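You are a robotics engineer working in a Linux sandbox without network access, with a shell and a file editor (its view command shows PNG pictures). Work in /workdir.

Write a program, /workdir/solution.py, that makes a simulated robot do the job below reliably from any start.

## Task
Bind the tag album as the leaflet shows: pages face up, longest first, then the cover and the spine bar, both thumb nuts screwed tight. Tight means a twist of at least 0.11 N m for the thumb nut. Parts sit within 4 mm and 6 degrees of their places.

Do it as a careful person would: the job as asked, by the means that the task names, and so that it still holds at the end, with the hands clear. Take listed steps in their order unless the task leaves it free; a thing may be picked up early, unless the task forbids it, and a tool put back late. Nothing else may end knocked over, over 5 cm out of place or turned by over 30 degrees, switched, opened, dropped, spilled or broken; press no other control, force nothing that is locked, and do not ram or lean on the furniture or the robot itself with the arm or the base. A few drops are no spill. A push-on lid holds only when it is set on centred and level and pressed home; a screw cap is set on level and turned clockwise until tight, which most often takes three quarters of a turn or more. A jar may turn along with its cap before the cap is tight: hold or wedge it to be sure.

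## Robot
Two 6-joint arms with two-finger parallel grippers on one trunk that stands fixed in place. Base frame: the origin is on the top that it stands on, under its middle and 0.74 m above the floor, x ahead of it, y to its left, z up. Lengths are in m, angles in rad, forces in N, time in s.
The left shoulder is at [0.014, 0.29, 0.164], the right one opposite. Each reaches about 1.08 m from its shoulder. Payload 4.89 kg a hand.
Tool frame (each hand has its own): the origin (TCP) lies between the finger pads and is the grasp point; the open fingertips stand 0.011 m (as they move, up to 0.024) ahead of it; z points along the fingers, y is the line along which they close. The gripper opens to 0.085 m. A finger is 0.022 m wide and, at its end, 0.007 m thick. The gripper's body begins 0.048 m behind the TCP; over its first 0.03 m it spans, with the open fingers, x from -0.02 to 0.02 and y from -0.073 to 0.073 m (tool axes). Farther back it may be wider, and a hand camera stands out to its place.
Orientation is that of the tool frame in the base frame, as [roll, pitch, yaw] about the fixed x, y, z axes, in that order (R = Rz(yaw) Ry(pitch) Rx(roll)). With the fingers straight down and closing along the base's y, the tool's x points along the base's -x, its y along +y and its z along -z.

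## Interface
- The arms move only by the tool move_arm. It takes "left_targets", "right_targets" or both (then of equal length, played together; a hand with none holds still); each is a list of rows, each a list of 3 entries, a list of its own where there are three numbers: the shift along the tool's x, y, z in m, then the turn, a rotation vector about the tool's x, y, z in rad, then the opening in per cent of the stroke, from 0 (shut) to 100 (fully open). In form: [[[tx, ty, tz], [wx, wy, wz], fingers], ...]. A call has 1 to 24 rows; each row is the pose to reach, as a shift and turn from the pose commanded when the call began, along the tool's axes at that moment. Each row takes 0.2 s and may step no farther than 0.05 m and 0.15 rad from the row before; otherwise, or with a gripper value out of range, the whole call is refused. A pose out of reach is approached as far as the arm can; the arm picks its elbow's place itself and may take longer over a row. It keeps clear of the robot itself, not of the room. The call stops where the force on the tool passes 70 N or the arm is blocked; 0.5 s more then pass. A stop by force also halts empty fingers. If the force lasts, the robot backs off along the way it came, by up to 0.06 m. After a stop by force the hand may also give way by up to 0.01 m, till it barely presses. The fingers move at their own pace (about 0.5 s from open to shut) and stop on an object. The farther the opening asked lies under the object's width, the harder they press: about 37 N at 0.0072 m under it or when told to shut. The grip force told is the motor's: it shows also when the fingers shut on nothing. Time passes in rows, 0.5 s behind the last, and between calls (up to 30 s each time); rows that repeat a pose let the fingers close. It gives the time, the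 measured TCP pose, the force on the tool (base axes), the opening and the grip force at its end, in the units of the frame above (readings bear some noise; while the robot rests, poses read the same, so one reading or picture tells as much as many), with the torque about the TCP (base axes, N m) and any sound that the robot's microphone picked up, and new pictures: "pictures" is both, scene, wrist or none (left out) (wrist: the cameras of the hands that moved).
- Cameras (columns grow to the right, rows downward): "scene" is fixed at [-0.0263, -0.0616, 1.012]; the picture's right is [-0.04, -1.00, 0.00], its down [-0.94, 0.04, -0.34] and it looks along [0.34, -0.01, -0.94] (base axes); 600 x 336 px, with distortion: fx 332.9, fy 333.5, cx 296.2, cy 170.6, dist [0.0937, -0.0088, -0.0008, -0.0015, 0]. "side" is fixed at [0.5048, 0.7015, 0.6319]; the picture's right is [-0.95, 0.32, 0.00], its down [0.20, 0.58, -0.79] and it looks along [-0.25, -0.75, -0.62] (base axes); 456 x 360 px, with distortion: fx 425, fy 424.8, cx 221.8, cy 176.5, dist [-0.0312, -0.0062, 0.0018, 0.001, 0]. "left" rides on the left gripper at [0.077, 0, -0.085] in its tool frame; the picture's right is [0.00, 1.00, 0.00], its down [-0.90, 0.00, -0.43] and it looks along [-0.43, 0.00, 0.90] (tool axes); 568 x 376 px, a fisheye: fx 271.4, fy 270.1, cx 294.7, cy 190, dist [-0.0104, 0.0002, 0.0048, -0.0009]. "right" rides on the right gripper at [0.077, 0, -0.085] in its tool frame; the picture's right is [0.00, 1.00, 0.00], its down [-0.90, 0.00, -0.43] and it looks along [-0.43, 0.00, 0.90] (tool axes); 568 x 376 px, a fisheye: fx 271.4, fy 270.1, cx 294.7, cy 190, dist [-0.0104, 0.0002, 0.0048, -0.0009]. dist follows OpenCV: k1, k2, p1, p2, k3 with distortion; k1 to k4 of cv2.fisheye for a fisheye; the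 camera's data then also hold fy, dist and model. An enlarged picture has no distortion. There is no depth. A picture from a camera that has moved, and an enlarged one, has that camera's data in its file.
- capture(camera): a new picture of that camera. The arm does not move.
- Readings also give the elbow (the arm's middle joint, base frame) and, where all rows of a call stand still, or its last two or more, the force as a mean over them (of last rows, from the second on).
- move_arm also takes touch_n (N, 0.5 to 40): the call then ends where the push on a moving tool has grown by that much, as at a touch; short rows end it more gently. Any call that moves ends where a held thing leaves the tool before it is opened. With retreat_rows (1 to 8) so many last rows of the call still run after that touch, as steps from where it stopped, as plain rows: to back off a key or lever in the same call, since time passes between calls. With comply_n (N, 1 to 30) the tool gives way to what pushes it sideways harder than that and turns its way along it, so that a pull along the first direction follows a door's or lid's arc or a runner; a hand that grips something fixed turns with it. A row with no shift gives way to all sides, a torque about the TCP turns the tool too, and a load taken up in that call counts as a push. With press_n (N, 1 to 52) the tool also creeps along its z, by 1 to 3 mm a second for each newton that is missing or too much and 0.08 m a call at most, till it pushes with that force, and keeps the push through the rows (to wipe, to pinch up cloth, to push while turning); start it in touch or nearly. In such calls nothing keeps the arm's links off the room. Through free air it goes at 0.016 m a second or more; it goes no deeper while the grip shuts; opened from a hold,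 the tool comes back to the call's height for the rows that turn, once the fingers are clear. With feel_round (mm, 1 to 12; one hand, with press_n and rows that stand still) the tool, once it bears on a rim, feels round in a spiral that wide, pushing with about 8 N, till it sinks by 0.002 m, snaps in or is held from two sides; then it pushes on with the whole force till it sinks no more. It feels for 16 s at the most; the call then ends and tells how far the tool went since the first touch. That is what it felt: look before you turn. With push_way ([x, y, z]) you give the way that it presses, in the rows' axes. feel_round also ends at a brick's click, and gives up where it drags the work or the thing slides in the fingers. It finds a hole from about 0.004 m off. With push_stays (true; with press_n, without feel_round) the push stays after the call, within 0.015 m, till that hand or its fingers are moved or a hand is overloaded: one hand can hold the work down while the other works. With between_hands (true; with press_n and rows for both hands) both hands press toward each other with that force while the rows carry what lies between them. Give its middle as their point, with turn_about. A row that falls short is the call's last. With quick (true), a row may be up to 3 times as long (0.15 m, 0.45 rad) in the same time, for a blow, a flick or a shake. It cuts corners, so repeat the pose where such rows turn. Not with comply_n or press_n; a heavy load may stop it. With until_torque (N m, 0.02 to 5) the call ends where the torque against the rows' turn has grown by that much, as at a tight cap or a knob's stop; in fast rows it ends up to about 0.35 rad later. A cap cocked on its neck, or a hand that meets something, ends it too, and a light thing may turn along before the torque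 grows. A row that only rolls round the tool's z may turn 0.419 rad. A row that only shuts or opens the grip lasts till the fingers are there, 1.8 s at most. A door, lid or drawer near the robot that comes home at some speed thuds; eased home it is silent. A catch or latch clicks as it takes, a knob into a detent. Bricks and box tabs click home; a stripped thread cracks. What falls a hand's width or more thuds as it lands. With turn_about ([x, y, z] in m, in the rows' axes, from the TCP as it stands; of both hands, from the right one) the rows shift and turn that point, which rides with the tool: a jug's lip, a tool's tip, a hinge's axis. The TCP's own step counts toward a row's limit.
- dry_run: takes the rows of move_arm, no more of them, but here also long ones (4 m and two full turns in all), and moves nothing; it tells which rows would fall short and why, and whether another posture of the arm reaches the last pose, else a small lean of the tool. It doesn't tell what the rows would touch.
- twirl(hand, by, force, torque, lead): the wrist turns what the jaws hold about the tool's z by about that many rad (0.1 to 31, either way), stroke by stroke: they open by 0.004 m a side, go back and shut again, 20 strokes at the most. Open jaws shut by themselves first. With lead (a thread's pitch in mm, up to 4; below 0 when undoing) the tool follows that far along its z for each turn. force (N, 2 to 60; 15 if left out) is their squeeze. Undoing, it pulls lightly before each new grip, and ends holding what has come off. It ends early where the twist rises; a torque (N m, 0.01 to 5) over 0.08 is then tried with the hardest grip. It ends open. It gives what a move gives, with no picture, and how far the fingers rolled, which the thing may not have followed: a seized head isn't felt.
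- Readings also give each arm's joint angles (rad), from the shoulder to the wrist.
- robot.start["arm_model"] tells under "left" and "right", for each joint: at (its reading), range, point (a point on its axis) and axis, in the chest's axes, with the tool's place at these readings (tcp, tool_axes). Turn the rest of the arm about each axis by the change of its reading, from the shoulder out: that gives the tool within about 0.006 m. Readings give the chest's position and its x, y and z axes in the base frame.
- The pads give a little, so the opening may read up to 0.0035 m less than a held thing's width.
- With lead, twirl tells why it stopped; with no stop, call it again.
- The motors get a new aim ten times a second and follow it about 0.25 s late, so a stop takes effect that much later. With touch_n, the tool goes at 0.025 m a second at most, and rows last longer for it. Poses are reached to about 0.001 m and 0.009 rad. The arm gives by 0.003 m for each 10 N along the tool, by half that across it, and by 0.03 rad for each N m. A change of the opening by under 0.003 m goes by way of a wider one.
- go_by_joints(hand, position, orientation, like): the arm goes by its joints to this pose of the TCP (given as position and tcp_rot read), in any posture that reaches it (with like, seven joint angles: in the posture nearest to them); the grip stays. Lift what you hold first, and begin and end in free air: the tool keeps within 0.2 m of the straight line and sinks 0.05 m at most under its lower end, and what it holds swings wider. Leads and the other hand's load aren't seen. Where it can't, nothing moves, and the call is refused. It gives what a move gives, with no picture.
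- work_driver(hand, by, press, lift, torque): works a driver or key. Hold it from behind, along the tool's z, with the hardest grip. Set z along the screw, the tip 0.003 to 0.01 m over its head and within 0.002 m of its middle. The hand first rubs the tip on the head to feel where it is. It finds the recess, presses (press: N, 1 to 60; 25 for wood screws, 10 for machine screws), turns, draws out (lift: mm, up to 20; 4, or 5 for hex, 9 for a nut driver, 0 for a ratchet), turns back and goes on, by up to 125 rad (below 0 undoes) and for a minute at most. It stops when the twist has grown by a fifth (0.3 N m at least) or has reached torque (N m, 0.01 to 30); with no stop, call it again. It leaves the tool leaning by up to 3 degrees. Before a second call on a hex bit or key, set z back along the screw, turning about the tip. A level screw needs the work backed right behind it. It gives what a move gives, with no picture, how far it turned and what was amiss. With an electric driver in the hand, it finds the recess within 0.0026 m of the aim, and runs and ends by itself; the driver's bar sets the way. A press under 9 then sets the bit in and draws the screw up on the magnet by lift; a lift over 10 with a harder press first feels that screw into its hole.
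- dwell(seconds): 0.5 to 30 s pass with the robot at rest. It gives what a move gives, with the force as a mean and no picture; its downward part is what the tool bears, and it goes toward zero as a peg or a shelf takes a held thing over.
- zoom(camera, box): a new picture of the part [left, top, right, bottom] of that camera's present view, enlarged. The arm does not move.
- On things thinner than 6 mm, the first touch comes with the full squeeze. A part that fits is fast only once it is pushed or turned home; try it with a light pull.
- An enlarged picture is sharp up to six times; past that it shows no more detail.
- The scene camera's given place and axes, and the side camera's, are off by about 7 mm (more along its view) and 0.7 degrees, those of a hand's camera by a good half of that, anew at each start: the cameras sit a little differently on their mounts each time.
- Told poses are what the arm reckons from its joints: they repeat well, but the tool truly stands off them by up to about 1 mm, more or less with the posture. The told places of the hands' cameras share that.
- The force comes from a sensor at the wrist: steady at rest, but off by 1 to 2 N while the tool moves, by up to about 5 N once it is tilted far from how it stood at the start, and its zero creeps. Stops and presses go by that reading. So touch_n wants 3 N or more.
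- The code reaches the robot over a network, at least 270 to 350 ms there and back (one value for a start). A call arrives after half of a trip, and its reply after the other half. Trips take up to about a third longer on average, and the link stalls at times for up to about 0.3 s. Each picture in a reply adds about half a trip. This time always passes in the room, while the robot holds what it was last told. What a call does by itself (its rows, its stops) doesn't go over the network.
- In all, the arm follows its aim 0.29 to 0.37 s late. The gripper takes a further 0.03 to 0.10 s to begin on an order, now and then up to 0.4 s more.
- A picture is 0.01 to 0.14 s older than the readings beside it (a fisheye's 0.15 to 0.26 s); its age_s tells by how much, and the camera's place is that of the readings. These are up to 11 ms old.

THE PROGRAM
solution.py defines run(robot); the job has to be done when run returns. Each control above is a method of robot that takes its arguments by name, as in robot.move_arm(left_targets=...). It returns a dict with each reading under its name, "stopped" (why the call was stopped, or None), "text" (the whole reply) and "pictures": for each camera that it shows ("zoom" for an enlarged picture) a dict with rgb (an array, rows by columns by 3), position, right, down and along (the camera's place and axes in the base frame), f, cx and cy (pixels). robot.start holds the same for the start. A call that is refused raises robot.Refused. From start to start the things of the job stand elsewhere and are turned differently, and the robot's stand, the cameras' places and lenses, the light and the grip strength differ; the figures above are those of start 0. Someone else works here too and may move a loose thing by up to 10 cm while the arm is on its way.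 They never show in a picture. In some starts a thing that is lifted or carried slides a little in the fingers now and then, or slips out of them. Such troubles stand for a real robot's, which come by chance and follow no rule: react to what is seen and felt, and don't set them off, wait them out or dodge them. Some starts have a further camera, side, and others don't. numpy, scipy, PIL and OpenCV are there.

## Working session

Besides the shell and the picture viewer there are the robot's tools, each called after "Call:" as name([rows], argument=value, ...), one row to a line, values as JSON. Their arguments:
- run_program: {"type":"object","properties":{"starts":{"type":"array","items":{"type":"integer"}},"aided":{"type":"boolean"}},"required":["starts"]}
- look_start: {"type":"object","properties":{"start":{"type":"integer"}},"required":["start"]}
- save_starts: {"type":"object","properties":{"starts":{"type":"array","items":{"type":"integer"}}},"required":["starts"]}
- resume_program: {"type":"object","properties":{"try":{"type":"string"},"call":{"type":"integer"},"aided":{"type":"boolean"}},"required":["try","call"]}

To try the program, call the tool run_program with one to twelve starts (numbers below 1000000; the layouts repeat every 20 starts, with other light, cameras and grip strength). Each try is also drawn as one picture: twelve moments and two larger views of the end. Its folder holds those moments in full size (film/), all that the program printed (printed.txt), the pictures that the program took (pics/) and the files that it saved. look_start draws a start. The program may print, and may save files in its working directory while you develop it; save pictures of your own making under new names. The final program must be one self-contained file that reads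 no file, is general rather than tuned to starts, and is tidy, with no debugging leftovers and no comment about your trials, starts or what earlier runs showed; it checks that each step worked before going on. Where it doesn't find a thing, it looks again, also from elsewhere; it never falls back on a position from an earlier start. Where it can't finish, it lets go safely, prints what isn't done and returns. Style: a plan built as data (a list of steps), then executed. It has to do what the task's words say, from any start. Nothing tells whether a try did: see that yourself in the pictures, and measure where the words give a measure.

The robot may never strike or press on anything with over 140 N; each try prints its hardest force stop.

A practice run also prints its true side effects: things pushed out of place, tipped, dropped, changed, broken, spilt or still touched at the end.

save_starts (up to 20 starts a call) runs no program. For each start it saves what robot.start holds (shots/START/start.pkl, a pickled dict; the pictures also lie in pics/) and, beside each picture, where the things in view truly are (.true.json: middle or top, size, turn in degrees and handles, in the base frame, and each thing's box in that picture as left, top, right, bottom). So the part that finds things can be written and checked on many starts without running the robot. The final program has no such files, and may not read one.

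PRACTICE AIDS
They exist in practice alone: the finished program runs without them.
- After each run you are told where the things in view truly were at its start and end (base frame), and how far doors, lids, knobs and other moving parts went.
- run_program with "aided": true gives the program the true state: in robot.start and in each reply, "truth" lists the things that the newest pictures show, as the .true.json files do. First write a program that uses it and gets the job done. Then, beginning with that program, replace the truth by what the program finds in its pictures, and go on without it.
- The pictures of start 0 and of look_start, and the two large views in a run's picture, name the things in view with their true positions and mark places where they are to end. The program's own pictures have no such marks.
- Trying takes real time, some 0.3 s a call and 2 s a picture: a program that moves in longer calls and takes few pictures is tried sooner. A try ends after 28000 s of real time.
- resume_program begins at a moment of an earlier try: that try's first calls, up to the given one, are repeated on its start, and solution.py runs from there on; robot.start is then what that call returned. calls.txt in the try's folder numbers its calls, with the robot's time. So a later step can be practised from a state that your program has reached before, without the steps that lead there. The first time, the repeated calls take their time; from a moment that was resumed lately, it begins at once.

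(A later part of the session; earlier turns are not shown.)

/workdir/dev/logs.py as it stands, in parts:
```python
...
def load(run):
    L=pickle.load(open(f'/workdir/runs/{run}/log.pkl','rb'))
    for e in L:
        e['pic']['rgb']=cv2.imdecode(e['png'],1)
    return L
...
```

```bash
cd /workdir && cut -c1-220 runs/012_start6/printed.txt | tail -30; echo ------; grep -v "twist " runs/012_start1/printed.txt | cut -c1-200 | sed -n '60,130p'
```

```text
   [2643s #1628] pic451 nut None sup 0.60 
   [2643s #1629] pic452 nut None sup 0.54 
   [2647s #1633] pic454 nut None sup 0.57 
   [2647s #1634] pic455 nut None sup 0.62 
   [2647s #1635] pic456 nut None sup 0.58 
   [2652s #1639] pic458 nut None sup 0.68 
   [2652s #1640] pic459 nut [343.8 163.2  47.8] hd 0.1 tilt 13.5 sup 0.69 err [-0.2 -4.8 -5.2] true yaw 146.0 tilt 0
   [2652s #1641] pic460 nut None sup 0.57 
   [2657s #1645] pic462 nut None sup 0.54 
   [2657s #1646] pic463 nut [308.3 164.6  49. ] hd 0.9 tilt 10.1 sup 0.82 err [ 0.3 -3.4 -4. ] true yaw -135.0 tilt 0
   [2657s #1647] pic464 nut None sup 0.55 
   [2662s #1651] pic466 nut None sup 0.62 
   [2662s #1652] pic467 nut [344.1 164.9  49.1] hd -2.1 tilt 10.5 sup 0.83 err [ 0.1 -3.1 -3.9] true yaw 146.0 tilt 0
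   [2662s #1653] pic468 nut [305.8 164.9  48.1] hd -0.6 tilt 11.8 sup 0.71 err [-2.2 -3.1 -4.9] true yaw -135.0 tilt 0
   [2692s #1671] pic477 nut None sup 0.59 
   [2692s #1672] pic478 nut None sup 0.58 
   [2696s #1676] pic480 nut None sup 0.62 
   [2699s #1680] pic482 nut None sup 0.59 
   [2699s #1681] pic483 nut None sup 0.56 
   [2699s #1682] pic484 nut None sup 0.59 
   [2704s #1686] pic486 nut None sup 0.54 
   [2704s #1687] pic487 nut [307.9 164.3  48.7] hd -0.0 tilt 11.4 sup 0.79 err [-0.1 -3.7 -4.3] true yaw -135.0 tilt 0
   [2704s #1688] pic488 nut None sup 0.59 
   [2709s #1692] pic490 nut [343.6 163.9  48.5] hd -0.1 tilt 13.3 sup 0.76 err [-0.4 -4.1 -4.5] true yaw 146.0 tilt 0
   [2712s #1696] pic492 nut None sup 0.56 
   [2712s #1697] pic493 nut [307.3 166.3  51.5] hd -0.0 tilt 1.1 sup 0.70 err [-0.7 -1.7 -1.5] true yaw -135.0 tilt 0
trouble (screw the second nut tight): no loose nut is to be found
NOT DONE: screw the second nut tight; inspect the album
done: let go
done: take the hand away
------
done: put page 6 on the posts
   [221s #141] pic32 the cover [439.2 133.   20.4] hd 89.8 tilt 0.2 sup 0.92 err [-1.   0.5 -0.4] true yaw -90.0 tilt 0
   [229s #146] grip tcp [439.5  96.   32.5] hd 89.9 tilt 179.6 w 0.056 F 19.7 held [37.1 -0.4 11.8] hd 0.1 tilt 179.7
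   [232s #148] carry tcp [324.5 131.   79.2] hd 89.8 tilt 179.8
   [232s #149] pic33 the cover [324.2 168.   67.8] hd 89.6 tilt 0.8 sup 0.86 err [-1.2  0.5 -0.4] true yaw -90.0 tilt 1
   [237s #151] STOP move_arm stopped in row 5 (right hand): the force on the tool changed by as much as was asked; the commanded pose now l [0.3249 0.1318 0.0593] w 0.056
   [238s #152] let_go tcp [324.8 131.8  59.4] hd 90.3 tilt 178.9 held [37.  -0.5 11.4] hd 0.2 tilt 179.0
   [241s #155] view_album back [324.5 168.7  14.2] hd 89.9 tilt 0.0 sup 0.87
   [241s #155] pic34 the cover [324.7 169.2  41.2] hd 90.0 tilt 0.3 sup 0.90 err [-0.3  0.7 -0.6] true yaw -90.0 tilt 0
done: put the cover on
   [246s #158] pic35 the bar [244.2 145.3  20.9] hd 0.0 tilt 1.0 sup 0.95 err [-0.8  0.3 -0.1] true yaw 0.0 tilt 0
   [254s #163] grip tcp [244.6 145.3  32.6] hd -180.0 tilt 178.9 w 0.056 F 24.9 held [ 0.1 -0.  11.7] hd 180.0 tilt 179.7
   [260s #165] carry tcp [324.3 169.   79.3] hd 90.0 tilt 179.6
   [260s #166] pic36 the bar [323.4 167.4  66.7] hd 90.0 tilt 0.5 sup 0.85 err [-1.6 -1.6 -1.3] true yaw -90.0 tilt 1
   [264s #168] STOP move_arm stopped in row 4 (right hand): the force on the tool changed by as much as was asked; the commanded pose now l [0.3248 0.1701 0.0691] w 0.056
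   [265s #170] pic37 the bar [324.6 169.3  61.9] hd 90.0 tilt 0.6 sup 0.85 err [-1.4 -0.7 -1.1] true yaw -90.0 tilt 1
   [269s #172] STOP move_arm stopped in row 4 (right hand): the force on the tool changed by as much as was asked; the commanded pose now l [0.3252 0.1708 0.0696] w 0.056
   [270s #174] pic38 the bar [324.3 168.3  61.9] hd 89.8 tilt 0.4 sup 0.84 err [-0.7 -0.7 -1.1] true yaw -90.0 tilt 1
   [274s #176] STOP move_arm stopped in row 4 (right hand): the force on the tool changed by as much as was asked; the commanded pose now l [0.3254 0.1711 0.0693] w 0.056
   [275s #178] pic39 the bar [324.4 169.4  62.3] hd -90.7 tilt 0.6 sup 0.85 err [-0.6 -0.6 -0.7] true yaw -91.0 tilt 1
   [281s #181] let_go tcp [325.7 169.8  60.4] hd 89.9 tilt 179.6 held [-1.7 -0.8 12.3] hd -0.0 tilt 179.7
   [284s #184] view_album back [324.5 168.9  14.2] hd 89.8 tilt 0.0 sup 0.90
   [284s #184] pic40 the bar [325.  169.6  48. ] hd -90.3 tilt 5.4 sup 0.86 err [-0.9  0.5 -1. ] true yaw -90.0 tilt 1
   [287s #187] pic41 the bar None sup 0.69 
   [289s #190] pic42 the bar [323.1  32.   22.5] hd 91.9 tilt 20.2 sup 0.73 err [ -1.8 -68.3   4.7] true yaw -90.0 tilt 0
   [292s #193] pic43 the bar None sup 0.65 
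   [295s #196] pic44 the bar [325.4 170.4  46.9] hd -90.7 tilt 3.1 sup 0.93 err [-0.6  1.5 -2.1] true yaw -90.0 tilt 1
   [298s #199] pic45 the bar None sup 0.68 
   [301s #202] pic46 the bar [324.4 136.6  74.1] hd -0.4 tilt 11.3 sup 0.75 err [-1.6  6.  32.1] true yaw -90.0 tilt 0
trouble (put the spine bar on): the bar is not to be found
   [307s #206] pic47 the bar [324.6 169.2  50.3] hd -90.1 tilt 1.0 sup 0.91 err [-1.4  0.2  1.3] true yaw -90.0 tilt 1
   [312s #209] pic48 the bar [325.  168.9  49. ] hd -90.1 tilt 2.1 sup 0.83 err [-1.  -0.1  0. ] true yaw -90.0 tilt 1
   [319s #214] view_album back [324.7 168.7  14.2] hd 89.8 tilt 0.0 sup 0.82
   [319s #214] pic49 the bar [324.8 169.2  45. ] hd 90.1 tilt 4.2 sup 0.86 err [-1.1  0.1 -1. ] true yaw -90.0 tilt 0
done: put the spine bar on
   [321s #216] view_album back [324.4 168.9  14.2] hd 89.8 tilt 0.0 sup 0.85
   [321s #217] pic51 nut None sup 0.26 
   [339s #227] STOP move_arm stopped in row 13 (right hand): the arm was blocked (forearm on something outside); the commanded pose is now  [ 0.1661 -0.0922  0.0948] w 0.0851
trouble (screw the first nut tight): the right hand did not get to [ 0.161 -0.106  0.095]: stopped in row 13 (right hand): the arm was blocked (forearm on something outside); the commanded pose is now
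   [345s #231] view_album back [324.4 168.8  14.2] hd 89.8 tilt 0.0 sup 0.86
   [345s #232] pic57 nut None sup 0.26 
   [349s #236] pic59 nut [133.1 -35.9   6.5] hd -0.0 tilt 0.1 sup 0.84 err [-0.9 -0.9 -0.5] true yaw 129.0 tilt 0
   [353s #240] pic60 nut [133.1 -35.6   7.1] hd -0.0 tilt 0.4 sup 0.82 err [-0.9 -0.6  0.1] true yaw 129.0 tilt 0
trouble (screw the first nut tight): the fingers have not caught the part
   [366s #248] view_album back [324.6 168.8  14.2] hd 89.8 tilt 0.0 sup 0.86
   [366s #249] pic62 nut None sup 0.26 
   [371s #253] pic64 nut [ 160.  -108.8    6.6] hd 0.1 tilt 1.0 sup 0.86 err [-1.  -0.8 -0.4] true yaw -83.0 tilt 0
   [374s #255] STOP move_arm stopped in row 4 (right hand): the arm was blocked (forearm on something outside); the commanded pose is now t [ 0.1525 -0.0843  0.0938] w 0.05
trouble (screw the first nut tight): the right hand did not get to [ 0.16  -0.109  0.095]: stopped in row 4 (right hand): the arm was blocked (forearm on something outside); the commanded pose is now 
   [379s #259] view_album back [324.4 168.6  14.2] hd 89.8 tilt 0.0 sup 0.83
   [379s #260] pic66 nut None sup 0.26 
   [384s #262] STOP move_arm stopped in row 9 (right hand): the arm was blocked (forearm on something outside); the commanded pose is now t [ 0.1688 -0.0821  0.0929] w 0.0851
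trouble (screw the first nut tight): the right hand did not get to [ 0.16  -0.109  0.095]: stopped in row 9 (right hand): the arm was blocked (forearm on something outside); the commanded pose is now 
   [390s #266] view_album back [324.4 168.7  14.2] hd 89.8 tilt 0.0 sup 0.85
   [390s #267] pic68 nut None sup 0.27 
   [399s #275] STOP move_arm stopped in row 7 (right hand): the arm was blocked (forearm on something outside); the commanded pose is now t [ 0.1757 -0.0812  0.1013] w 0.0851
trouble (screw the first nut tight): the right hand did not get to [ 0.161 -0.106  0.095]: stopped in row 7 (right hand): the arm was blocked (forearm on something outside); the commanded pose is now 
   [403s #278] view_album back [324.6 168.7  14.2] hd 89.8 tilt 0.0 sup 0.84
   [403s #279] pic72 nut None sup 0.27 
   [407s #283] pic74 nut None sup 0.35 
   [435s #302] STOP move_arm stopped in row 13 (right hand): the arm was blocked (forearm on something outside); the commanded pose is now  [ 0.163  -0.0847  0.0894] w 0.0851
trouble (screw the first nut tight): the right hand did not get to [ 0.161 -0.107  0.095]: stopped in row 13 (right hand): the arm was blocked (forearm on something outside); the commanded pose is now
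   [440s #306] view_album back [324.4 168.9  14.2] hd 89.8 tilt 0.0 sup 0.85
   [440s #307] pic83 nut None sup 0.27 
   [444s #311] pic85 nut [106.8  56.7   6.6] hd 0.0 tilt 0.3 sup 0.85 err [-1.2 -0.3 -0.4] true yaw 127.0 tilt 0
   [450s #315] pic86 nut [106.8  57.2   7.7] hd 0.0 tilt 0.6 sup 0.86 err [-1.2  0.2  0.7] true yaw 127.0 tilt 0
   [457s #319] grip tcp [107.   57.   28.4] hd 149.7 tilt 179.7 w 0.0176 F 19.0 held [ 0.1  0.1 20.7] hd 149.7 tilt 179.1
   [462s #321] carry tcp [342.4 169.3  86.4] hd 89.6 tilt 179.8
   [462s #322] pic87 nut [341.8 168.   65.1] hd -60.1 tilt 1.2 sup 0.78 err [-1.2  0.   0.1] true yaw 67.0 tilt 1
   [466s #324] STOP move_arm stopped in row 6 (right hand): the force on the tool changed by as much as was asked; the commanded pose now l [0.343  0.1694 0.0789] w 0.0176
   [468s #325] let_go tcp [343.2 170.5  78.8] hd 89.6 tilt 179.9 held [-1.3 -0.6 21.3] hd 149.7 tilt 178.8
```

```bash
cd /workdir && for r in 013 014 015; do echo == $r; cut -c1-200 runs/${r}_start1/printed.txt | head -70; done
```

```text
== 013
start (-129.0, [0.343, 0.167, 0.053]) [0.3428 0.1679 0.0748] 1.3839999999999997
thr 0.06 step 0.04 dz 0.0 open [0.04, 0.03] shut [0.04, 0.04] -> stop False rolled 54.8 Tz 0.06 then [0.04, 0.04, 0.05] F 25.5 force [0.5, -0.5, 0.0] w 0.0176 yaw (176.0, [0.342, 0.168, 0.053]) t 624.
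thr 0.06 step 0.04 dz 0.0 open [0.04, 0.03] shut [0.03, 0.02] -> stop False rolled 54.7 Tz 0.06 then [0.03, 0.03, 0.03] F 25.6 force [0.3, -0.3, -0.1] w 0.0176 yaw (122.0, [0.342, 0.168, 0.053]) t 650
thr 0.06 step 0.04 dz 0.0 open [0.04, 0.04] shut [0.04, 0.03] -> stop True rolled 27.5 Tz -0.02 then [0.01, 0.02, 0.01] F 25.6 force [0.3, 0.6, -0.5] w 0.0176 yaw (94.0, [0.342, 0.168, 0.053]) t 671.2
thr 0.06 step 0.02 dz 0.0 open [0.05, 0.05] shut [0.05, 0.06] -> stop True rolled 7.6 Tz -0.02 then [0.02, 0.02, 0.02] F 26.1 force [0.0, -0.2, 0.1] w 0.0176 yaw (87.0, [0.342, 0.168, 0.053]) t 690.2
thr 0.08 step 0.02 dz 0.0 open [0.03, 0.04] shut [0.03, 0.04] -> stop True rolled 1.2 Tz -0.03 then [0.02, 0.03, 0.02] F 25.8 force [-0.2, -0.4, -0.4] w 0.018 yaw (86.0, [0.342, 0.168, 0.053]) t 706.4
thr 0.1 step 0.02 dz 0.0 open [0.05, 0.05] shut [0.04, 0.03] -> stop True rolled 3.2 Tz 0.03 then [0.03, 0.04, 0.04] F 26.1 force [0.0, -0.3, 0.2] w 0.0176 yaw (83.0, [0.342, 0.168, 0.053]) t 723.1
thr 0.12 step 0.02 dz 0.0 open [0.03, 0.04] shut [0.02, 0.03] -> stop True rolled 18.2 Tz -0.03 then [0.01, 0.02, 0.02] F 25.8 force [-0.5, -0.4, -0.3] w 0.0176 yaw (74.0, [0.343, 0.168, 0.053]) t 743
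thr 0.14 step 0.02 dz 0.0 open [0.05, 0.05] shut [0.04, 0.04] -> stop False rolled 27.4 Tz 0.14 then [0.07, 0.07, 0.07] F 26.0 force [0.0, 0.0, -0.4] w 0.0176 yaw (66.0, [0.343, 0.167, 0.053]) t 765.4
thr 0.16 step 0.02 dz 0.0 open [0.04, 0.05] shut [0.04, 0.04] -> stop False rolled 27.0 Tz 0.09 then [0.07, 0.06, 0.04] F 25.4 force [-0.2, -0.3, 0.2] w 0.0176 yaw (63.0, [0.343, 0.167, 0.053]) t 788.
thr 0.18 step 0.02 dz 0.0 open [0.02, 0.02] shut [0.03, 0.04] -> stop False rolled 27.0 Tz 0.11 then [0.08, 0.07, 0.06] F 26.0 force [-0.3, -0.4, -0.1] w 0.018 yaw (60.0, [0.342, 0.167, 0.053]) t 811.
thr 0.2 step 0.02 dz 0.0 open [0.02, 0.03] shut [0.04, 0.03] -> stop False rolled 27.3 Tz 0.11 then [0.09, 0.07, 0.06] F 25.9 force [0.1, -0.2, 0.0] w 0.018 yaw (58.0, [0.343, 0.167, 0.053]) t 834.4
thr 0.24 step 0.02 dz 0.0 open [0.04, 0.04] shut [0.03, 0.03] -> stop False rolled 27.3 Tz 0.14 then [0.1, 0.09, 0.08] F 26.1 force [-0.1, -0.3, 0.3] w 0.018 yaw (56.0, [0.343, 0.167, 0.053]) t 856.7
thr 0.14 step 0.1 dz 0.0 open [0.02, 0.02] shut [0.04, 0.04] -> stop True rolled 1.3 Tz -0.05 then [0.03, 0.03, 0.05] F 26.6 force [-0.5, -0.6, -0.5] w 0.0176 yaw (56.0, [0.343, 0.168, 0.053]) t 873.3
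thr 0.18 step 0.1 dz 0.0 open [0.04, 0.04] shut [0.04, 0.05] -> stop True rolled 3.8 Tz -0.07 then [0.01, 0.02, 0.01] F 25.9 force [-0.5, -0.3, 0.2] w 0.0176 yaw (56.0, [0.343, 0.168, 0.053]) t 889.5
thr 0.22 step 0.1 dz 0.0 open [0.02, 0.03] shut [0.03, 0.03] -> stop True rolled 42.4 Tz -0.11 then [-0.01, 0.01, 0.01] F 25.6 force [-0.4, -0.2, -0.4] w 0.0176 yaw (52.0, [0.343, 0.168, 0.053]) t 907
thr 0.26 step 0.1 dz 0.0 open [0.03, 0.03] shut [0.04, 0.05] -> stop False rolled 57.5 Tz 0.19 then [0.12, 0.1, 0.08] F 25.9 force [0.0, 2.3, -0.6] w 0.0176 yaw (49.0, [0.343, 0.167, 0.053]) t 927.4
thr 0.16 step 0.03 dz -0.0025 open [0.05, 0.05] shut [0.03, 0.02] -> stop True rolled 8.3 Tz -0.04 then [0.01, 0.01, 0.02] F 25.7 force [-0.1, -0.3, -0.3] w 0.0176 yaw (49.0, [0.343, 0.168, 0.053]) t 
thr 0.2 step 0.03 dz -0.0025 open [0.04, 0.04] shut [0.05, 0.05] -> stop True rolled 0.9 Tz -0.03 then [0.02, 0.04, 0.04] F 25.2 force [-0.3, -0.2, 0.0] w 0.0176 yaw (49.0, [0.343, 0.167, 0.053]) t 96
== 014
zero [0.04, 0.04]
step 0.14 x13 heading 67.6 T [0.0, -0.21, 0.07] force [2.8, 2.7, -0.1] w 0.018 yaw 127.0 t 615.2
step 0.02 x3 heading 64.3 T [0.11, -0.19, 0.07] force [2.9, 2.6, 0.1] w 0.018 yaw 124.0 t 617.7
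step 0.02 x3 heading 61.0 T [0.12, -0.12, 0.06] force [1.1, 3.2, -0.1] w 0.018 yaw 121.0 t 619.8
step 0.02 x3 heading 57.3 T [0.2, -0.1, 0.06] force [0.9, 2.7, 1.2] w 0.018 yaw 117.0 t 621.8
step 0.02 x3 heading 56.5 T [0.11, -0.11, 0.01] force [-1.0, 4.8, 0.7] w 0.018 yaw 117.0 t 623.9
step 0.02 x3 heading 56.1 T [0.2, 0.01, 0.04] force [-3.1, 8.9, 1.4] w 0.018 yaw 117.0 t 625.9
step 0.02 x3 heading 55.8 T [0.22, 0.05, -0.01] force [-4.3, 11.5, 2.1] w 0.0176 yaw 118.0 t 627.9
step 0.02 x3 heading 55.6 T [0.25, 0.14, 0.0] force [-5.3, 12.3, 3.4] w 0.0176 yaw 121.0 t 630.0
step 0.02 x3 heading 55.2 T [0.26, 0.2, 0.0] force [-6.2, 11.2, 2.9] w 0.0176 yaw 122.0 t 632.0
step 0.02 x3 heading 54.9 T [0.28, 0.13, 0.04] force [-5.4, 11.4, 2.6] w 0.0176 yaw 122.0 t 634.0
step 0.02 x3 heading 54.2 T [0.3, 0.19, 0.02] force [-6.0, 10.8, 3.5] w 0.0176 yaw 122.0 t 636.0
step 0.02 x3 heading 53.8 T [0.3, 0.14, 0.04] force [-5.4, 10.8, 2.5] w 0.0176 yaw 122.0 t 638.1
step 0.02 x3 heading 53.5 T [0.25, 0.14, 0.03] force [-5.5, 12.0, 3.2] w 0.0176 yaw 122.0 t 640.1
step 0.02 x3 heading 53.2 T [0.25, 0.2, 0.03] force [-7.1, 11.0, 4.0] w 0.0176 yaw 121.0 t 642.2
step 0.02 x3 heading 53.0 T [0.3, 0.18, 0.03] force [-5.7, 12.0, 3.9] w 0.0176 yaw 121.0 t 644.3
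step 0.02 x3 heading 52.2 T [0.3, 0.15, 0.01] force [-5.9, 11.4, 2.6] w 0.0176 yaw 121.0 t 646.3
step 0.02 x3 heading 52.0 T [0.3, 0.18, 0.01] force [-6.3, 12.2, 3.6] w 0.0176 yaw 120.0 t 648.4
step 0.02 x3 heading 51.6 T [0.35, 0.23, 0.02] force [-7.0, 11.9, 4.0] w 0.0176 yaw 120.0 t 650.4
step 0.02 x3 heading 51.3 T [0.34, 0.27, 0.02] force [-7.0, 12.8, 4.1] w 0.018 yaw 119.0 t 652.4
step 0.02 x3 heading 50.8 T [0.28, 0.24, 0.04] force [-6.9, 12.3, 4.6] w 0.018 yaw 119.0 t 654.4
step 0.02 x3 heading 50.5 T [0.25, 0.26, 0.06] force [-6.9, 13.5, 4.3] w 0.018 yaw 119.0 t 656.5
step 0.02 x3 heading 50.2 T [0.29, 0.32, 0.08] force [-7.1, 13.6, 6.4] w 0.018 yaw 118.0 t 658.6
step 0.02 x3 heading 49.6 T [0.37, 0.32, 0.05] force [-7.0, 12.5, 4.9] w 0.018 yaw 118.0 t 660.7
zero [0.08, 0.08]
step 0.14 x10 heading 56.7 T [0.14, -0.03, 0.05] force [-1.1, 2.9, -0.4] w 0.0 yaw -119.0 t 672.6
zero [-0.08, -0.08]
step 0.14 x10 heading 57.0 T [0.04, -0.04, 0.04] force [-0.2, -0.1, 0.1] w 0.0 yaw -101.0 t 685.4
zero [0.03, 0.03]
step 0.4 x4 heading 56.8 T [0.01, -0.06, 0.04] force [-0.4, -0.1, -0.2] w 0.0 yaw -101.0 t 695.6
zero [0.05, 0.05]
step 0.4 x4 heading 56.7 T [0.01, -0.12, 0.03] force [-0.6, 0.1, -0.2] w 0.0 yaw -101.0 t 707.8
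zero [0.03, 0.04]
step 0.4 x4 heading 57.4 T [0.05, -0.01, 0.05] force [0.1, -0.2, -0.4] w 0.0 yaw -101.0 t 718.1
== 015
zero [0.03, 0.03]
step 0.14 x14 heading 139.9 T [0.16, -0.09, 0.06] force [1.7, 1.0, -0.2] w 0.0176 yaw 119.0 t 617.1
step 0.02 x3 heading 136.6 T [0.08, -0.06, 0.05] force [0.3, -0.3, 0.0] w 0.0176 yaw 116.0 t 619.6
step 0.02 x3 heading 133.2 T [0.08, -0.03, 0.06] force [0.2, -0.4, 0.3] w 0.0176 yaw 112.0 t 621.7
step 0.02 x3 heading 129.9 T [0.02, -0.06, 0.06] force [0.4, -0.2, 0.2] w 0.0176 yaw 109.0 t 623.8
step 0.02 x3 heading 126.4 T [0.05, -0.05, 0.06] force [0.1, -0.3, -0.1] w 0.0176 yaw 106.0 t 625.9
step 0.02 x3 heading 122.9 T [0.0, -0.06, 0.06] force [0.5, -0.2, 0.0] w 0.0176 yaw 102.0 t 627.9
step 0.02 x3 heading 119.4 T [-0.02, -0.13, 0.08] force [1.2, -0.2, -0.1] w 0.0176 yaw 99.0 t 629.9
step 0.02 x3 heading 116.1 T [0.0, -0.03, 0.07] force [0.2, -0.1, -0.2] w 0.0176 yaw 95.0 t 632.0
step 0.02 x3 heading 112.5 T [0.0, -0.12, 0.09] force [2.5, -1.0, 0.0] w 0.0176 yaw 92.0 t 634.0
step 0.02 x3 heading 109.2 T [0.02, -0.01, 0.09] force [0.6, -0.1, -0.2] w 0.0176 yaw 88.0 t 636.0
step 0.02 x3 heading 105.7 T [0.08, -0.02, 0.12] force [0.4, -0.5, 0.2] w 0.0176 yaw 85.0 t 638.1
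step 0.02 x3 heading 102.2 T [0.08, -0.1, 0.11] force [0.1, -0.3, -0.2] w 0.0176 yaw 81.0 t 640.1
step 0.02 x3 heading 98.9 T [0.0, -0.06, 0.12] force [0.3, 0.0, -0.4] w 0.0176 yaw 78.0 t 642.1
step 0.02 x3 heading 95.5 T [0.1, -0.2, 0.1] force [1.7, -1.2, -0.3] w 0.0176 yaw 75.0 t 644.2
step 0.02 x3 heading 91.9 T [0.05, -0.02, 0.12] force [0.3, -0.4, -0.2] w 0.0176 yaw 71.0 t 646.2
step 0.02 x3 heading 88.7 T [0.02, -0.07, 0.13] force [0.4, 0.0, -0.1] w 0.0176 yaw 68.0 t 648.2
step 0.02 x3 heading 85.3 T [0.05, -0.05, 0.16] force [0.1, -0.4, -0.3] w 0.0176 yaw 65.0 t 650.3
step 0.02 x3 heading 81.8 T [0.08, -0.03, 0.15] force [0.7, -0.4, -0.2] w 0.0176 yaw 62.0 t 652.3
step 0.02 x3 heading 78.4 T [0.03, -0.05, 0.21] force [0.9, -0.7, -0.1] w 0.0176 yaw 60.0 t 654.4
zero [0.02, 0.03]
step 0.14 x10 heading 97.6 T [0.05, -0.08, 0.18] force [0.5, -0.6, 0.0] w 0.018 yaw 47.0 t 667.7
zero [0.04, 0.04]
step 0.4 x4 heading 86.1 T [0.07, -0.07, 0.18] force [0.6, -0.4, 0.3] w 0.018 yaw 41.0 t 679.4
zero [0.04, 0.04]
step 0.4 x4 heading 86.3 T [0.02, -0.08, 0.18] force [1.8, 0.6, -0.1] w 0.018 yaw 39.0 t 691.2
zero [0.03, 0.03]
step 0.4 x4 heading 86.2 T [0.04, -0.03, 0.18] force [1.2, -1.0, -0.3] w 0.018 yaw 38.0 t 703.1
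zero [0.03, 0.03]
step 0.14 x10 heading 97.8 T [0.08, -0.08, 0.23] force [0.5, 0.3, -0.5] w 0.018 yaw 38.0 t 716.0
```

```bash
cd /workdir && grep -E "=====|thumb nut|album back" truth.txt | cut -c1-110
```

```text
===== 0 ['scene', 'right', 'left', 'side'] [0.6433, 0.0719, 0.256] [0.5054, -0.4134, 0.3175] [3.141, 0.0, -3.1
   album back [0.275, 0.045, 0.031] [0.17, 0.056, 0.046] -90.0 0 [0.008, 0.054] 
   thumb nut [0.057, 0.08, 0.007] [0.018, 0.018, 0.014] 95.0 0 [0.0, 0.014] 
   thumb nut [0.221, -0.05, 0.015] [0.018, 0.018, 0.014] 7.0 0 [0.008, 0.022] 
===== 1 ['scene', 'right', 'left', 'side'] [0.6186, 0.2182, 0.2621] [0.4789, -0.2917, 0.2609] [3.141, 0.002, -
   album back [0.325, 0.095, 0.031] [0.17, 0.056, 0.046] -90.0 0 [0.008, 0.054] 
   thumb nut [0.134, -0.035, 0.007] [0.018, 0.018, 0.014] 129.0 0 [0.0, 0.014] 
   thumb nut [0.161, -0.108, 0.007] [0.018, 0.018, 0.014] -83.0 0 [0.0, 0.014] 
===== 2 ['scene', 'right', 'left', 'side'] [0.6432, 0.0745, 0.2489] [0.4725, -0.3588, 0.2624] [-3.142, 0.0, -3
   album back [0.325, 0.045, 0.031] [0.17, 0.056, 0.046] -90.0 0 [0.008, 0.054] 
   thumb nut [0.263, -0.052, 0.015] [0.018, 0.018, 0.014] 60.0 0 [0.008, 0.022] 
   thumb nut [0.23, 0.148, 0.015] [0.018, 0.018, 0.014] 175.0 0 [0.008, 0.022] 
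===== 3 ['scene', 'right', 'left', 'side'] [0.5101, 0.2337, 0.2878] [0.6054, -0.3483, 0.2848] [-3.142, 0.0, -3
   album back [0.325, 0.095, 0.031] [0.17, 0.056, 0.046] -90.0 0 [0.008, 0.054] 
   thumb nut [0.382, 0.074, 0.015] [0.018, 0.018, 0.014] -52.0 0 [0.008, 0.022] 
   thumb nut [0.166, 0.039, 0.007] [0.018, 0.018, 0.014] 175.0 0 [0.0, 0.014] 
===== 4 ['scene', 'right', 'left', 'side'] [0.5241, 0.2004, 0.3325] [0.572, -0.2746, 0.3048] [3.142, 0.0, 3.14
   album back [0.325, 0.095, 0.031] [0.17, 0.056, 0.046] -90.0 0 [0.008, 0.054] 
   thumb nut [0.146, 0.087, 0.007] [0.018, 0.018, 0.014] -102.0 0 [0.0, 0.014] 
   thumb nut [0.213, 0.053, 0.015] [0.018, 0.018, 0.014] 6.0 0 [0.008, 0.022] 
===== 5 ['scene', 'right', 'left', 'side'] [0.5882, 0.2126, 0.3158] [0.4663, -0.3118, 0.2934] [-3.141, 0.0, -3
   album back [0.325, 0.095, 0.031] [0.17, 0.056, 0.046] -90.0 0 [0.008, 0.054] 
   thumb nut [0.171, -0.082, 0.007] [0.018, 0.018, 0.014] 146.0 0 [0.0, 0.014] 
   thumb nut [0.388, 0.004, 0.015] [0.018, 0.018, 0.014] 62.0 0 [0.008, 0.022] 
===== 6 ['scene', 'right', 'left', 'side'] [0.5032, 0.2487, 0.3047] [0.5264, -0.193, 0.2711] [-3.142, 0.002, 3
   album back [0.325, 0.095, 0.031] [0.17, 0.056, 0.046] -90.0 0 [0.008, 0.054] 
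   thumb nut [0.156, 0.169, 0.007] [0.018, 0.018, 0.014] -85.0 0 [0.0, 0.014] 
   thumb nut [0.185, -0.011, 0.01] [0.018, 0.018, 0.014] -40.0 33 [-0.002, 0.023] 
===== 7 ['scene', 'right', 'left', 'side'] [0.5265, 0.1932, 0.3504] [0.5692, -0.3119, 0.3433] [3.142, 0.0, 3.1
   album back [0.325, 0.095, 0.031] [0.17, 0.056, 0.046] -90.0 0 [0.008, 0.054] 
   thumb nut [0.165, -0.098, 0.007] [0.018, 0.018, 0.014] -172.0 0 [0.0, 0.014] 
   thumb nut [0.368, -0.018, 0.015] [0.018, 0.018, 0.014] 1.0 0 [0.008, 0.022] 
===== 8 ['scene', 'right', 'left', 'side'] [0.5194, 0.2111, 0.2443] [0.5523, -0.28, 0.3487] [-3.141, -0.002, -
   album back [0.325, 0.095, 0.031] [0.17, 0.056, 0.046] -90.0 0 [0.008, 0.054] 
   thumb nut [0.124, 0.032, 0.007] [0.018, 0.018, 0.014] -7.0 0 [0.0, 0.014] 
   thumb nut [0.226, 0.091, 0.015] [0.018, 0.018, 0.014] -8.0 0 [0.008, 0.022] 
===== 9 ['scene', 'right', 'left', 'side'] [0.5854, 0.1532, 0.2932] [0.459, -0.323, 0.2886] [3.142, -0.001, -3
   album back [0.275, 0.045, 0.031] [0.17, 0.056, 0.046] -90.0 0 [0.008, 0.054] 
   thumb nut [0.248, 0.166, 0.015] [0.018, 0.018, 0.014] -37.0 0 [0.008, 0.022] 
   thumb nut [0.089, 0.009, 0.007] [0.018, 0.018, 0.014] -154.0 0 [0.0, 0.014] 
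===== 10 ['scene', 'right', 'left', 'side'] [0.5204, 0.2108, 0.3324] [0.5715, -0.1989, 0.2591] [3.14, 0.0, 3.1
   album back [0.325, 0.095, 0.031] [0.17, 0.056, 0.046] -90.0 0 [0.008, 0.054] 
   thumb nut [0.444, 0.225, 0.015] [0.018, 0.018, 0.014] -48.0 0 [0.008, 0.022] 
   thumb nut [0.182, 0.174, 0.009] [0.018, 0.018, 0.014] -95.0 90 [-0.002, 0.02] 
===== 11 ['scene', 'right', 'left', 'side'] [0.6562, 0.2853, 0.2774] [0.5514, -0.2615, 0.26] [3.141, 0.0, 3.14
   thumb nut [0.201, 0.014, 0.015] [0.018, 0.018, 0.014] 135.0 0 [0.008, 0.022] 
   thumb nut [0.478, -0.012, 0.015] [0.018, 0.018, 0.014] 85.0 0 [0.008, 0.022] 
===== 12 ['scene', 'right', 'left', 'side'] [0.591, 0.1944, 0.2811] [0.4776, -0.2951, 0.2937] [-3.141, 0.0, -3
   album back [0.325, 0.095, 0.031] [0.17, 0.056, 0.046] -90.0 0 [0.008, 0.054] 
   thumb nut [0.186, -0.164, 0.007] [0.018, 0.018, 0.014] -58.0 0 [0.0, 0.014] 
   thumb nut [0.157, 0.118, 0.007] [0.018, 0.018, 0.014] -158.0 0 [0.0, 0.014] 
===== 13 ['scene', 'right', 'left', 'side'] [0.5422, 0.1434, 0.3029] [0.6513, -0.3129, 0.3217] [3.142, 0.0, 3.
   album back [0.325, 0.095, 0.031] [0.17, 0.056, 0.046] -90.0 0 [0.008, 0.054] 
   thumb nut [0.211, 0.041, 0.015] [0.018, 0.018, 0.014] -14.0 0 [0.008, 0.022] 
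   thumb nut [0.152, 0.031, 0.007] [0.018, 0.018, 0.014] 46.0 0 [0.0, 0.014] 
===== 14 ['scene', 'right', 'left', 'side'] [0.592, 0.233, 0.3314] [0.65, -0.2599, 0.2533] [-3.141, 0.0, -3.14
   album back [0.325, 0.095, 0.031] [0.17, 0.056, 0.046] -90.0 0 [0.008, 0.054] 
   thumb nut [0.208, 0.131, 0.015] [0.018, 0.018, 0.014] -175.0 0 [0.008, 0.022] 
   thumb nut [0.223, -0.014, 0.015] [0.018, 0.018, 0.014] -153.0 0 [0.008, 0.022] 
===== 15 ['scene', 'right', 'left', 'side'] [0.5647, 0.2869, 0.2738] [0.6278, -0.3415, 0.2665] [3.141, 0.0, -3
   thumb nut [0.131, 0.177, 0.009] [0.018, 0.018, 0.014] -130.0 90 [-0.002, 0.02] 
   thumb nut [0.095, 0.105, 0.007] [0.018, 0.018, 0.014] 31.0 0 [0.0, 0.014] 
===== 16 ['scene', 'right', 'left', 'side'] [0.6372, 0.1927, 0.2608] [0.4533, -0.3305, 0.2519] [-3.141, 0.0, 3
   album back [0.325, 0.095, 0.031] [0.17, 0.056, 0.046] -90.0 0 [0.008, 0.054] 
   thumb nut [0.377, -0.215, 0.015] [0.018, 0.018, 0.014] 97.0 0 [0.008, 0.022] 
   thumb nut [0.199, 0.327, 0.015] [0.018, 0.018, 0.014] 152.0 0 [0.008, 0.022] 
===== 17 ['scene', 'right', 'left', 'side'] [0.5582, 0.0572, 0.3021] [0.6013, -0.4538, 0.3221] [3.142, 0.0, 3.
   album back [0.325, -0.005, 0.031] [0.17, 0.056, 0.046] -90.0 0 [0.008, 0.054] 
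   thumb nut [0.096, -0.005, 0.007] [0.018, 0.018, 0.014] -20.0 0 [0.0, 0.014] 
   thumb nut [0.087, 0.062, 0.007] [0.018, 0.018, 0.014] -108.0 0 [0.0, 0.014] 
===== 18 ['scene', 'right', 'left', 'side'] [0.5443, 0.1362, 0.3004] [0.6075, -0.2613, 0.2969] [3.141, 0.0, -3
   album back [0.325, 0.095, 0.031] [0.17, 0.056, 0.046] -90.0 0 [0.008, 0.054] 
   thumb nut [0.266, 0.046, 0.015] [0.018, 0.018, 0.014] 86.0 0 [0.008, 0.022] 
   thumb nut [0.248, 0.199, 0.015] [0.018, 0.018, 0.014] -5.0 0 [0.008, 0.022] 
===== 19 ['scene', 'right', 'left', 'side'] [0.5474, 0.1239, 0.3363] [0.5004, -0.2533, 0.2986] [-3.142, 0.0, 3
   album back [0.325, 0.095, 0.031] [0.17, 0.056, 0.046] -90.0 0 [0.008, 0.054] 
   thumb nut [0.349, -0.025, 0.015] [0.018, 0.018, 0.014] 127.0 0 [0.008, 0.022] 
   thumb nut [0.207, -0.009, 0.015] [0.018, 0.018, 0.014] 91.0 0 [0.008, 0.022] 
```

```bash
cd /workdir && python3 -c "
import pickle,numpy as np
np.set_printoptions(precision=4,suppress=True,linewidth=170)
for n in (0,1,17):
    S=pickle.load(open(f'shots/{n}/start.pkl','rb'))
    print(n, [k for k in S])
    for h in ('left','right'):
        m=S['arm_model'][h]
        if n==0:
            for k,v in m.items(): print(h,k,np.array(v))
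        print(h, S[h+'_position'], S[h+'_tcp_rot'], S[h+'_elbow'], S[h+'_joint angles'], m['point'][0])
"; head -30 runs/012_start1/calls.txt | cut -c1-250; tail -5 runs/012_start1/calls.txt | cut -c1-250
```

```text
0 ['stopped', 'text', 'clock', 'left_position', 'left_tcp_rot', 'left_ft_force', 'left_torque', 'left_width', 'left_gripper_force', 'left_joint angles', 'left_elbow', 'right_position', 'right_tcp_rot', 'right_ft_force', 'right_torque', 'right_width', 'right_gripper_force', 'right_joint angles', 'right_elbow', 'chest position', 'chest axes', 'pictures', 'arm_model']
left at [0.3396 0.4309 0.     1.2732 1.704  1.5704 0.3398]
left range [[-2.9671  2.9671]
 [-1.6581  1.9548]
 [ 0.      0.    ]
 [ 0.0349  2.8623]
 [-1.1519  4.7648]
 [-2.9671  2.9671]
 [-3.0543  3.0543]]
left point [[0.06   0.42   0.    ]
 [0.014  0.2899 0.    ]
 [0.014  0.2899 0.    ]
 [0.2251 0.3543 0.3862]
 [0.5914 0.2248 0.334 ]
 [0.5491 0.1051 0.3341]
 [0.6433 0.0717 0.234 ]]
left axis [[ 0.      0.     -1.    ]
 [ 0.3331  0.9429  0.    ]
 [ 0.      0.      0.    ]
 [ 0.3331  0.9429  0.    ]
 [-0.3331 -0.9429  0.    ]
 [ 0.9429 -0.3331 -0.0002]
 [ 0.0003  0.0002  1.    ]]
left slides [False False False False False False False]
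left tcp [0.6433 0.0717 0.092 ]
left tool_axes [[-1.     -0.0002  0.0003]
 [-0.0002  1.     -0.0002]
 [-0.0003 -0.0002 -1.    ]]
left [0.6433, 0.0719, 0.256] [3.141, 0.0, -3.141] [0.2248, 0.3539, 0.5501] [0.34, 0.431, 0.0, 1.272, 1.703, 1.571, 0.34] [0.06, 0.42, 0.0]
right at [-0.2909 -0.1574  0.      1.7902  1.6333  1.5718 -0.2916]
right range [[-2.9671  2.9671]
 [-1.6581  1.9548]
 [ 0.      0.    ]
 [ 0.0349  2.8623]
 [-1.1519  4.7648]
 [-2.9671  2.9671]
 [-3.0543  3.0543]]
right point [[ 0.06   -0.42    0.    ]
 [ 0.0996 -0.2878  0.    ]
 [ 0.0996 -0.2878  0.    ]
 [-0.0019 -0.3942  0.4198]
 [ 0.3729 -0.5064  0.3955]
 [ 0.4094 -0.3847  0.3955]
 [ 0.5052 -0.4136  0.2956]]
right axis [[ 0.      0.      1.    ]
 [ 0.2869  0.958   0.    ]
 [ 0.      0.      0.    ]
 [ 0.2869  0.958   0.    ]
 [-0.2869 -0.958   0.    ]
 [-0.958   0.2869 -0.0006]
 [ 0.0003 -0.0012 -1.    ]]
right slides [False False False False False False False]
right tcp [ 0.5052 -0.4137  0.1535]
right tool_axes [[-1.     -0.0006 -0.0003]
 [-0.0006  1.     -0.0012]
 [ 0.0003 -0.0012 -1.    ]]
right [0.5054, -0.4134, 0.3175] [-3.14, 0.0, -3.14] [-0.0021, -0.394, 0.584] [-0.291, -0.157, 0.0, 1.791, 1.634, 1.573, -0.291] [0.06, -0.42, 0.0]
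1 ['stopped', 'text', 'clock', 'left_position', 'left_tcp_rot', 'left_ft_force', 'left_torque', 'left_width', 'left_gripper_force', 'left_joint angles', 'left_elbow', 'right_position', 'right_tcp_rot', 'right_ft_force', 'right_torque', 'right_width', 'right_gripper_force', 'right_joint angles', 'right_elbow', 'chest position', 'chest axes', 'pictures', 'arm_model']
left [0.6186, 0.2182, 0.2621] [3.141, 0.002, -3.141] [0.1519, 0.402, 0.5791] [0.119, 0.222, 0.0, 1.541, 1.765, 1.571, 0.119] [0.06, 0.42, 0.0]
right [0.4789, -0.2917, 0.2609] [3.14, 0.002, -3.14] [-0.0069, -0.412, 0.5841] [-0.014, -0.159, 0.0, 1.937, 1.78, 1.569, -0.017] [0.06, -0.42, 0.0]
17 ['stopped', 'text', 'clock', 'left_position', 'left_tcp_rot', 'left_ft_force', 'left_torque', 'left_width', 'left_gripper_force', 'left_joint angles', 'left_elbow', 'right_position', 'right_tcp_rot', 'right_ft_force', 'right_torque', 'right_width', 'right_gripper_force', 'right_joint angles', 'right_elbow', 'chest position', 'chest axes', 'pictures', 'arm_model']
left [0.5582, 0.0572, 0.3021] [3.142, 0.0, 3.141] [0.1589, 0.369, 0.5741] [0.41, 0.264, 0.0, 1.386, 1.649, 1.571, 0.41] [0.06, 0.42, 0.0]
right [0.6013, -0.4538, 0.3221] [3.141, 0.0, -3.141] [0.095, -0.424, 0.5879] [-0.312, 0.08, 0.0, 1.552, 1.632, 1.571, -0.312] [0.06, -0.42, 0.0]
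1 1.8 s move_arm
2 3.6 s move_arm
3 6.0 s move_arm
4 8.5 s move_arm
5 10.7 s move_arm
6 11.0 s dry_run
7 14.5 s move_arm
8 14.9 s capture
9 15.4 s zoom
10 18.4 s move_arm
11 18.7 s zoom
12 20.7 s move_arm
13 21.0 s zoom
14 23.2 s move_arm
15 23.5 s zoom
16 28.0 s move_arm
17 28.6 s zoom
18 32.6 s move_arm
19 32.9 s zoom
20 35.1 s move_arm
21 35.4 s zoom
22 36.2 s dry_run
23 41.9 s move_arm
24 43.3 s move_arm
25 43.6 s zoom
26 44.7 s dry_run
27 46.9 s move_arm
28 47.3 s zoom
29 48.8 s dry_run
30 51.0 s move_arm
876 1534.8 s move_arm
877 1554.4 s twirl
878 1556.2 s move_arm
879 1557.3 s move_arm
880 1560.9 s move_arm
```

```bash
cd /workdir && grep -v "twist " runs/012_start10/printed.txt | cut -c1-200 | sed -n '66,150p'
```

```text
   [264s #163] pic40 the cover [325.6 168.9  66.4] hd 90.2 tilt 0.3 sup 0.84 err [-0.3  1.1 -0.7] true yaw -90.0 tilt 1
   [268s #165] STOP move_arm stopped in row 5 (right hand): the force on the tool changed by as much as was asked; the commanded pose now l [0.3255 0.1322 0.0585] w 0.056
   [270s #166] let_go tcp [325.6 132.2  58.5] hd 90.0 tilt 179.5 held [37.4  0.  10.7] hd -0.1 tilt 179.7
   [272s #169] view_album back [325.1 169.4  13.1] hd 90.2 tilt 0.0 sup 0.80
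   [272s #169] pic41 the cover [325.2 169.4  47.8] hd 89.7 tilt 4.3 sup 0.86 err [ 0.   0.8 -1. ] true yaw -91.0 tilt 5
   [275s #172] pic42 the cover [325.5 169.1  47.8] hd 89.7 tilt 4.4 sup 0.86 err [ 0.3  0.6 -1.1] true yaw -91.0 tilt 5
   [283s #177] view_album back [325.2 169.4  13.1] hd 90.3 tilt 0.0 sup 0.74
   [283s #177] pic43 the cover [324.6 169.4  40.2] hd 90.7 tilt 0.7 sup 0.87 err [ 0.   0.5 -1.3] true yaw -90.0 tilt 0
done: put the cover on
   [288s #180] pic44 the bar [244.8 145.7  20.4] hd 0.4 tilt 0.8 sup 0.94 err [-0.2  0.7 -0.6] true yaw 0.0 tilt 0
   [296s #185] grip tcp [245.1 145.5  32.3] hd -179.7 tilt 178.9 w 0.056 F 24.5 held [ 0.   0.2 11.9] hd 179.9 tilt 179.7
   [301s #187] carry tcp [324.5 169.7  77.3] hd 90.1 tilt 179.8
   [301s #188] pic45 the bar [324.7 169.5  64.9] hd 90.4 tilt 1.1 sup 0.80 err [-0.2 -0.5 -1.1] true yaw -90.0 tilt 1
   [305s #190] STOP move_arm stopped in row 4 (right hand): the force on the tool changed by as much as was asked; the commanded pose now l [0.3249 0.1699 0.069 ] w 0.056
   [306s #192] pic46 the bar [325.  169.4  60.2] hd 90.4 tilt 1.5 sup 0.81 err [ 0.  -0.6 -1.8] true yaw -90.0 tilt 2
   [310s #194] STOP move_arm stopped in row 4 (right hand): the force on the tool changed by as much as was asked; the commanded pose now l [0.325  0.1697 0.0686] w 0.056
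   [312s #196] pic47 the bar [324.9 169.2  61.4] hd 90.5 tilt 1.2 sup 0.82 err [-0.1 -0.8 -1.6] true yaw -90.0 tilt 1
   [315s #198] STOP move_arm stopped in row 3 (right hand): the force on the tool changed by as much as was asked; the commanded pose now l [0.3259 0.1709 0.0692] w 0.056
   [317s #200] pic48 the bar [324.7 169.2  60.4] hd 90.5 tilt 1.2 sup 0.82 err [-0.3 -0.8 -1.6] true yaw -90.0 tilt 1
   [322s #203] let_go tcp [324.7 168.7  59.3] hd 90.2 tilt 179.1 held [-0.2  0.2 12.6] hd -0.1 tilt 179.7
   [325s #206] view_album back [325.2 169.5  13.1] hd 90.3 tilt 0.0 sup 0.78
   [325s #206] pic49 the bar [324.9 169.6  44. ] hd -89.2 tilt 6.1 sup 0.86 err [-0.   0.4 -1.9] true yaw -90.0 tilt 0
done: put the spine bar on
   [328s #208] view_album back [325.2 169.6  13.1] hd 90.3 tilt 0.0 sup 0.75
   [328s #209] pic51 nut None sup 0.28 
   [344s #221] pic57 nut [444.1 225.2  13.9] hd 0.0 tilt 0.1 sup 0.82 err [ 0.1  0.2 -1.1] true yaw -48.0 tilt 0
   [349s #225] pic58 nut [444.1 225.4  14.2] hd -0.0 tilt 0.3 sup 0.79 err [ 0.1  0.4 -0.8] true yaw -48.0 tilt 0
   [357s #229] grip tcp [444.1 225.5  34.8] hd 105.6 tilt 179.9 w 0.0176 F 24.6 held [-0.1 -0.1 20.6] hd 105.6 tilt 179.6
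   [360s #231] STOP move_arm stopped in row 6 (right hand): the held thing left the tool; the commanded pose is now the measured one [0.3426 0.1699 0.0858] w 0.0112
trouble (screw the first nut tight): the part slipped out of the fingers
   [362s #232] let_go tcp [342.8 169.9  85.7] hd 90.6 tilt 179.9 held [-0.1 -0.1 20.6] hd 105.6 tilt 179.6
   [365s #235] view_album back [325.1 169.6  13.1] hd 90.3 tilt 0.0 sup 0.78
   [365s #236] pic60 nut None sup 0.26 
   [371s #243] pic63 nut [182.  174.5   7.8] hd -2.4 tilt 89.4 sup 0.90 err [ 0.   0.5 -1.2] true yaw -95.0 tilt 90
   [371s #246] choose: tried 3 [182.  174.5  28.3] hd 175.2 tilt 180.0
   [378s #249] pic64 nut None sup 0.49 
   [378s #249] pic64 nut None sup 0.52 
   [378s #252] choose: tried 3 [182.  174.5  28.3] hd 175.2 tilt 180.0
   [381s #254] pic65 nut None sup 0.07 
   [381s #254] pic65 nut None sup 0.50 
   [381s #257] choose: tried 3 [182.  174.5  28.3] hd 175.2 tilt 180.0
   [384s #259] pic66 nut None sup 0.07 
   [384s #259] pic66 nut None sup 0.49 
trouble (screw the first nut tight): the views of the nut do not agree
   [391s #263] view_album back [325.  169.4  13.1] hd 90.4 tilt 0.0 sup 0.77
   [391s #264] pic68 nut None sup 0.27 
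   [397s #275] choose: tried 5 [107.3 133.2  95. ] hd 90.4 tilt 180.0
   [401s #278] pic72 nut [108.4 183.7   7.1] hd -87.6 tilt 86.7 sup 0.82 err [ 0.4  0.7 -1.9] true yaw -94.0 tilt 90
   [401s #286] choose: tried 8 None
   [436s #302] calib 6 [-2.8  -0.88  2.57] [-0.28  0.   -0.12] misfit 0.08
trouble (screw the first nut tight): the nut was out of reach
   [443s #305] view_album back [326.4 169.7  13.1] hd 90.0 tilt 0.0 sup 0.75
   [443s #306] pic80 nut None sup 0.27 
   [447s #310] pic82 nut [109.1 183.9   8.3] hd 85.7 tilt 90.1 sup 0.90 err [ 1.1  0.9 -0.7] true yaw -94.0 tilt 90
   [447s #315] choose: tried 5 [116.1 183.4  27.5] hd 175.6 tilt 159.9
   [455s #318] pic83 nut [108.9 183.8   7.8] hd 85.3 tilt 89.8 sup 0.81 err [ 0.9  0.8 -1.2] true yaw -94.0 tilt 90
   [463s #322] grip tcp [115.7 183.7  26.4] hd 175.7 tilt 159.9 w 0.0172 F 25.0 held [-0.  -0.4 19.8] hd 59.6 tilt 70.1
   [469s #325] carry tcp [255.2 298.3  57.9] hd 90.0 tilt 140.0
   [472s #326] STOP move_arm stopped in row 9 (left hand): the force on the tool changed by as much as was asked; the commanded pose now li [0.2555 0.2977 0.0335] w 0.0172
   [474s #327] let_go tcp [255.4 297.8  33.5] hd 90.0 tilt 140.0 held [-0.  -0.4 19.8] hd 59.6 tilt 70.1
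   [479s #333] pic85 nut [255.3 313.7  16.8] hd 0.1 tilt 89.7 sup 0.80 err [ 0.3  0.7 -0.2] true yaw -180.0 tilt 90
   [479s #338] choose: tried 5 [255.3 306.7  36. ] hd 90.1 tilt 159.9
   [485s #341] pic86 nut [255.4 313.8  17. ] hd 0.2 tilt 89.8 sup 0.78 err [ 0.4  0.8 -0. ] true yaw -180.0 tilt 90
   [493s #345] grip tcp [255.1 306.7  36.3] hd 90.3 tilt 160.2 w 0.0172 F 24.6 held [ 0.1  0.3 20.6] hd 90.1 tilt 70.4
   [496s #348] carry tcp [253.9 297.4  58.8] hd 89.8 tilt 139.8
   [499s #349] STOP move_arm stopped in row 9 (left hand): the force on the tool changed by as much as was asked; the commanded pose now li [0.2539 0.2978 0.0346] w 0.0172
   [500s #350] let_go tcp [253.8 297.9  34.6] hd 89.8 tilt 139.8 held [ 0.1  0.3 20.6] hd 90.1 tilt 70.4
   [505s #356] pic88 nut [254.1 314.   16.5] hd -0.0 tilt 89.7 sup 0.81 err [ 0.1  1.  -0.5] true yaw 180.0 tilt 90
   [505s #361] choose: tried 5 [254.1 307.   35.8] hd 90.0 tilt 159.9
   [511s #364] pic89 nut [254.  314.   16.6] hd -0.1 tilt 89.7 sup 0.81 err [ 0.   1.  -0.4] true yaw 180.0 tilt 90
   [519s #368] grip tcp [254.4 306.6  35.4] hd 89.7 tilt 160.1 w 0.0172 F 24.5 held [ 0.6 -0.4 20.2] hd 89.9 tilt 70.4
   [523s #371] STOP move_arm stopped in row 4 (left hand): the held thing left the tool; the commanded pose is now the measured one [0.2547 0.297  0.0583] w 0.0112
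trouble (screw the first nut tight): the part slipped out of the fingers
   [525s #372] let_go tcp [254.7 297.   58.3] hd 90.3 tilt 139.6 held [ 0.6 -0.4 20.2] hd 89.9 tilt 70.4
   [528s #375] view_album back [326.2 169.6  13.1] hd 90.1 tilt 0.0 sup 0.76
   [528s #376] pic91 nut None sup 0.27 
   [532s #380] pic93 nut [254.2 297.   15.3] hd 0.0 tilt 0.5 sup 0.83 err [0.2 0.  0.3] true yaw 153.0 tilt 0
   [532s #401] choose: tried 21 [256.  290.2  36.1] hd 105.1 tilt 159.9
   [544s #404] pic94 nut [254.2 297.4  15.9] hd -0.0 tilt 1.1 sup 0.83 err [0.2 0.4 0.9] true yaw 153.0 tilt 0
   [552s #408] grip tcp [255.5 290.8  37.2] hd 104.9 tilt 159.9 w 0.018 F 24.7 held [-1.   0.4 22.3] hd 104.0 tilt 158.8
   [556s #411] carry tcp [259.2 305.8  59.7] hd 135.0 tilt 158.9
   [558s #412] STOP move_arm stopped in row 8 (left hand): the force on the tool changed by as much as was asked; the commanded pose now li [0.2591 0.3059 0.0369] w 0.018
   [560s #413] let_go tcp [259.  305.9  36.9] hd 135.0 tilt 158.9 held [-1.   0.4 22.3] hd 104.0 tilt 158.8
   [566s #419] pic96 nut [254.3 310.8  14.9] hd 0.0 tilt 0.4 sup 0.81 err [ 0.3  0.8 -0.1] true yaw -177.0 tilt 0
   [566s #440] choose: tried 21 [257.9 304.7  35.7] hd 120.1 tilt 159.9
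```

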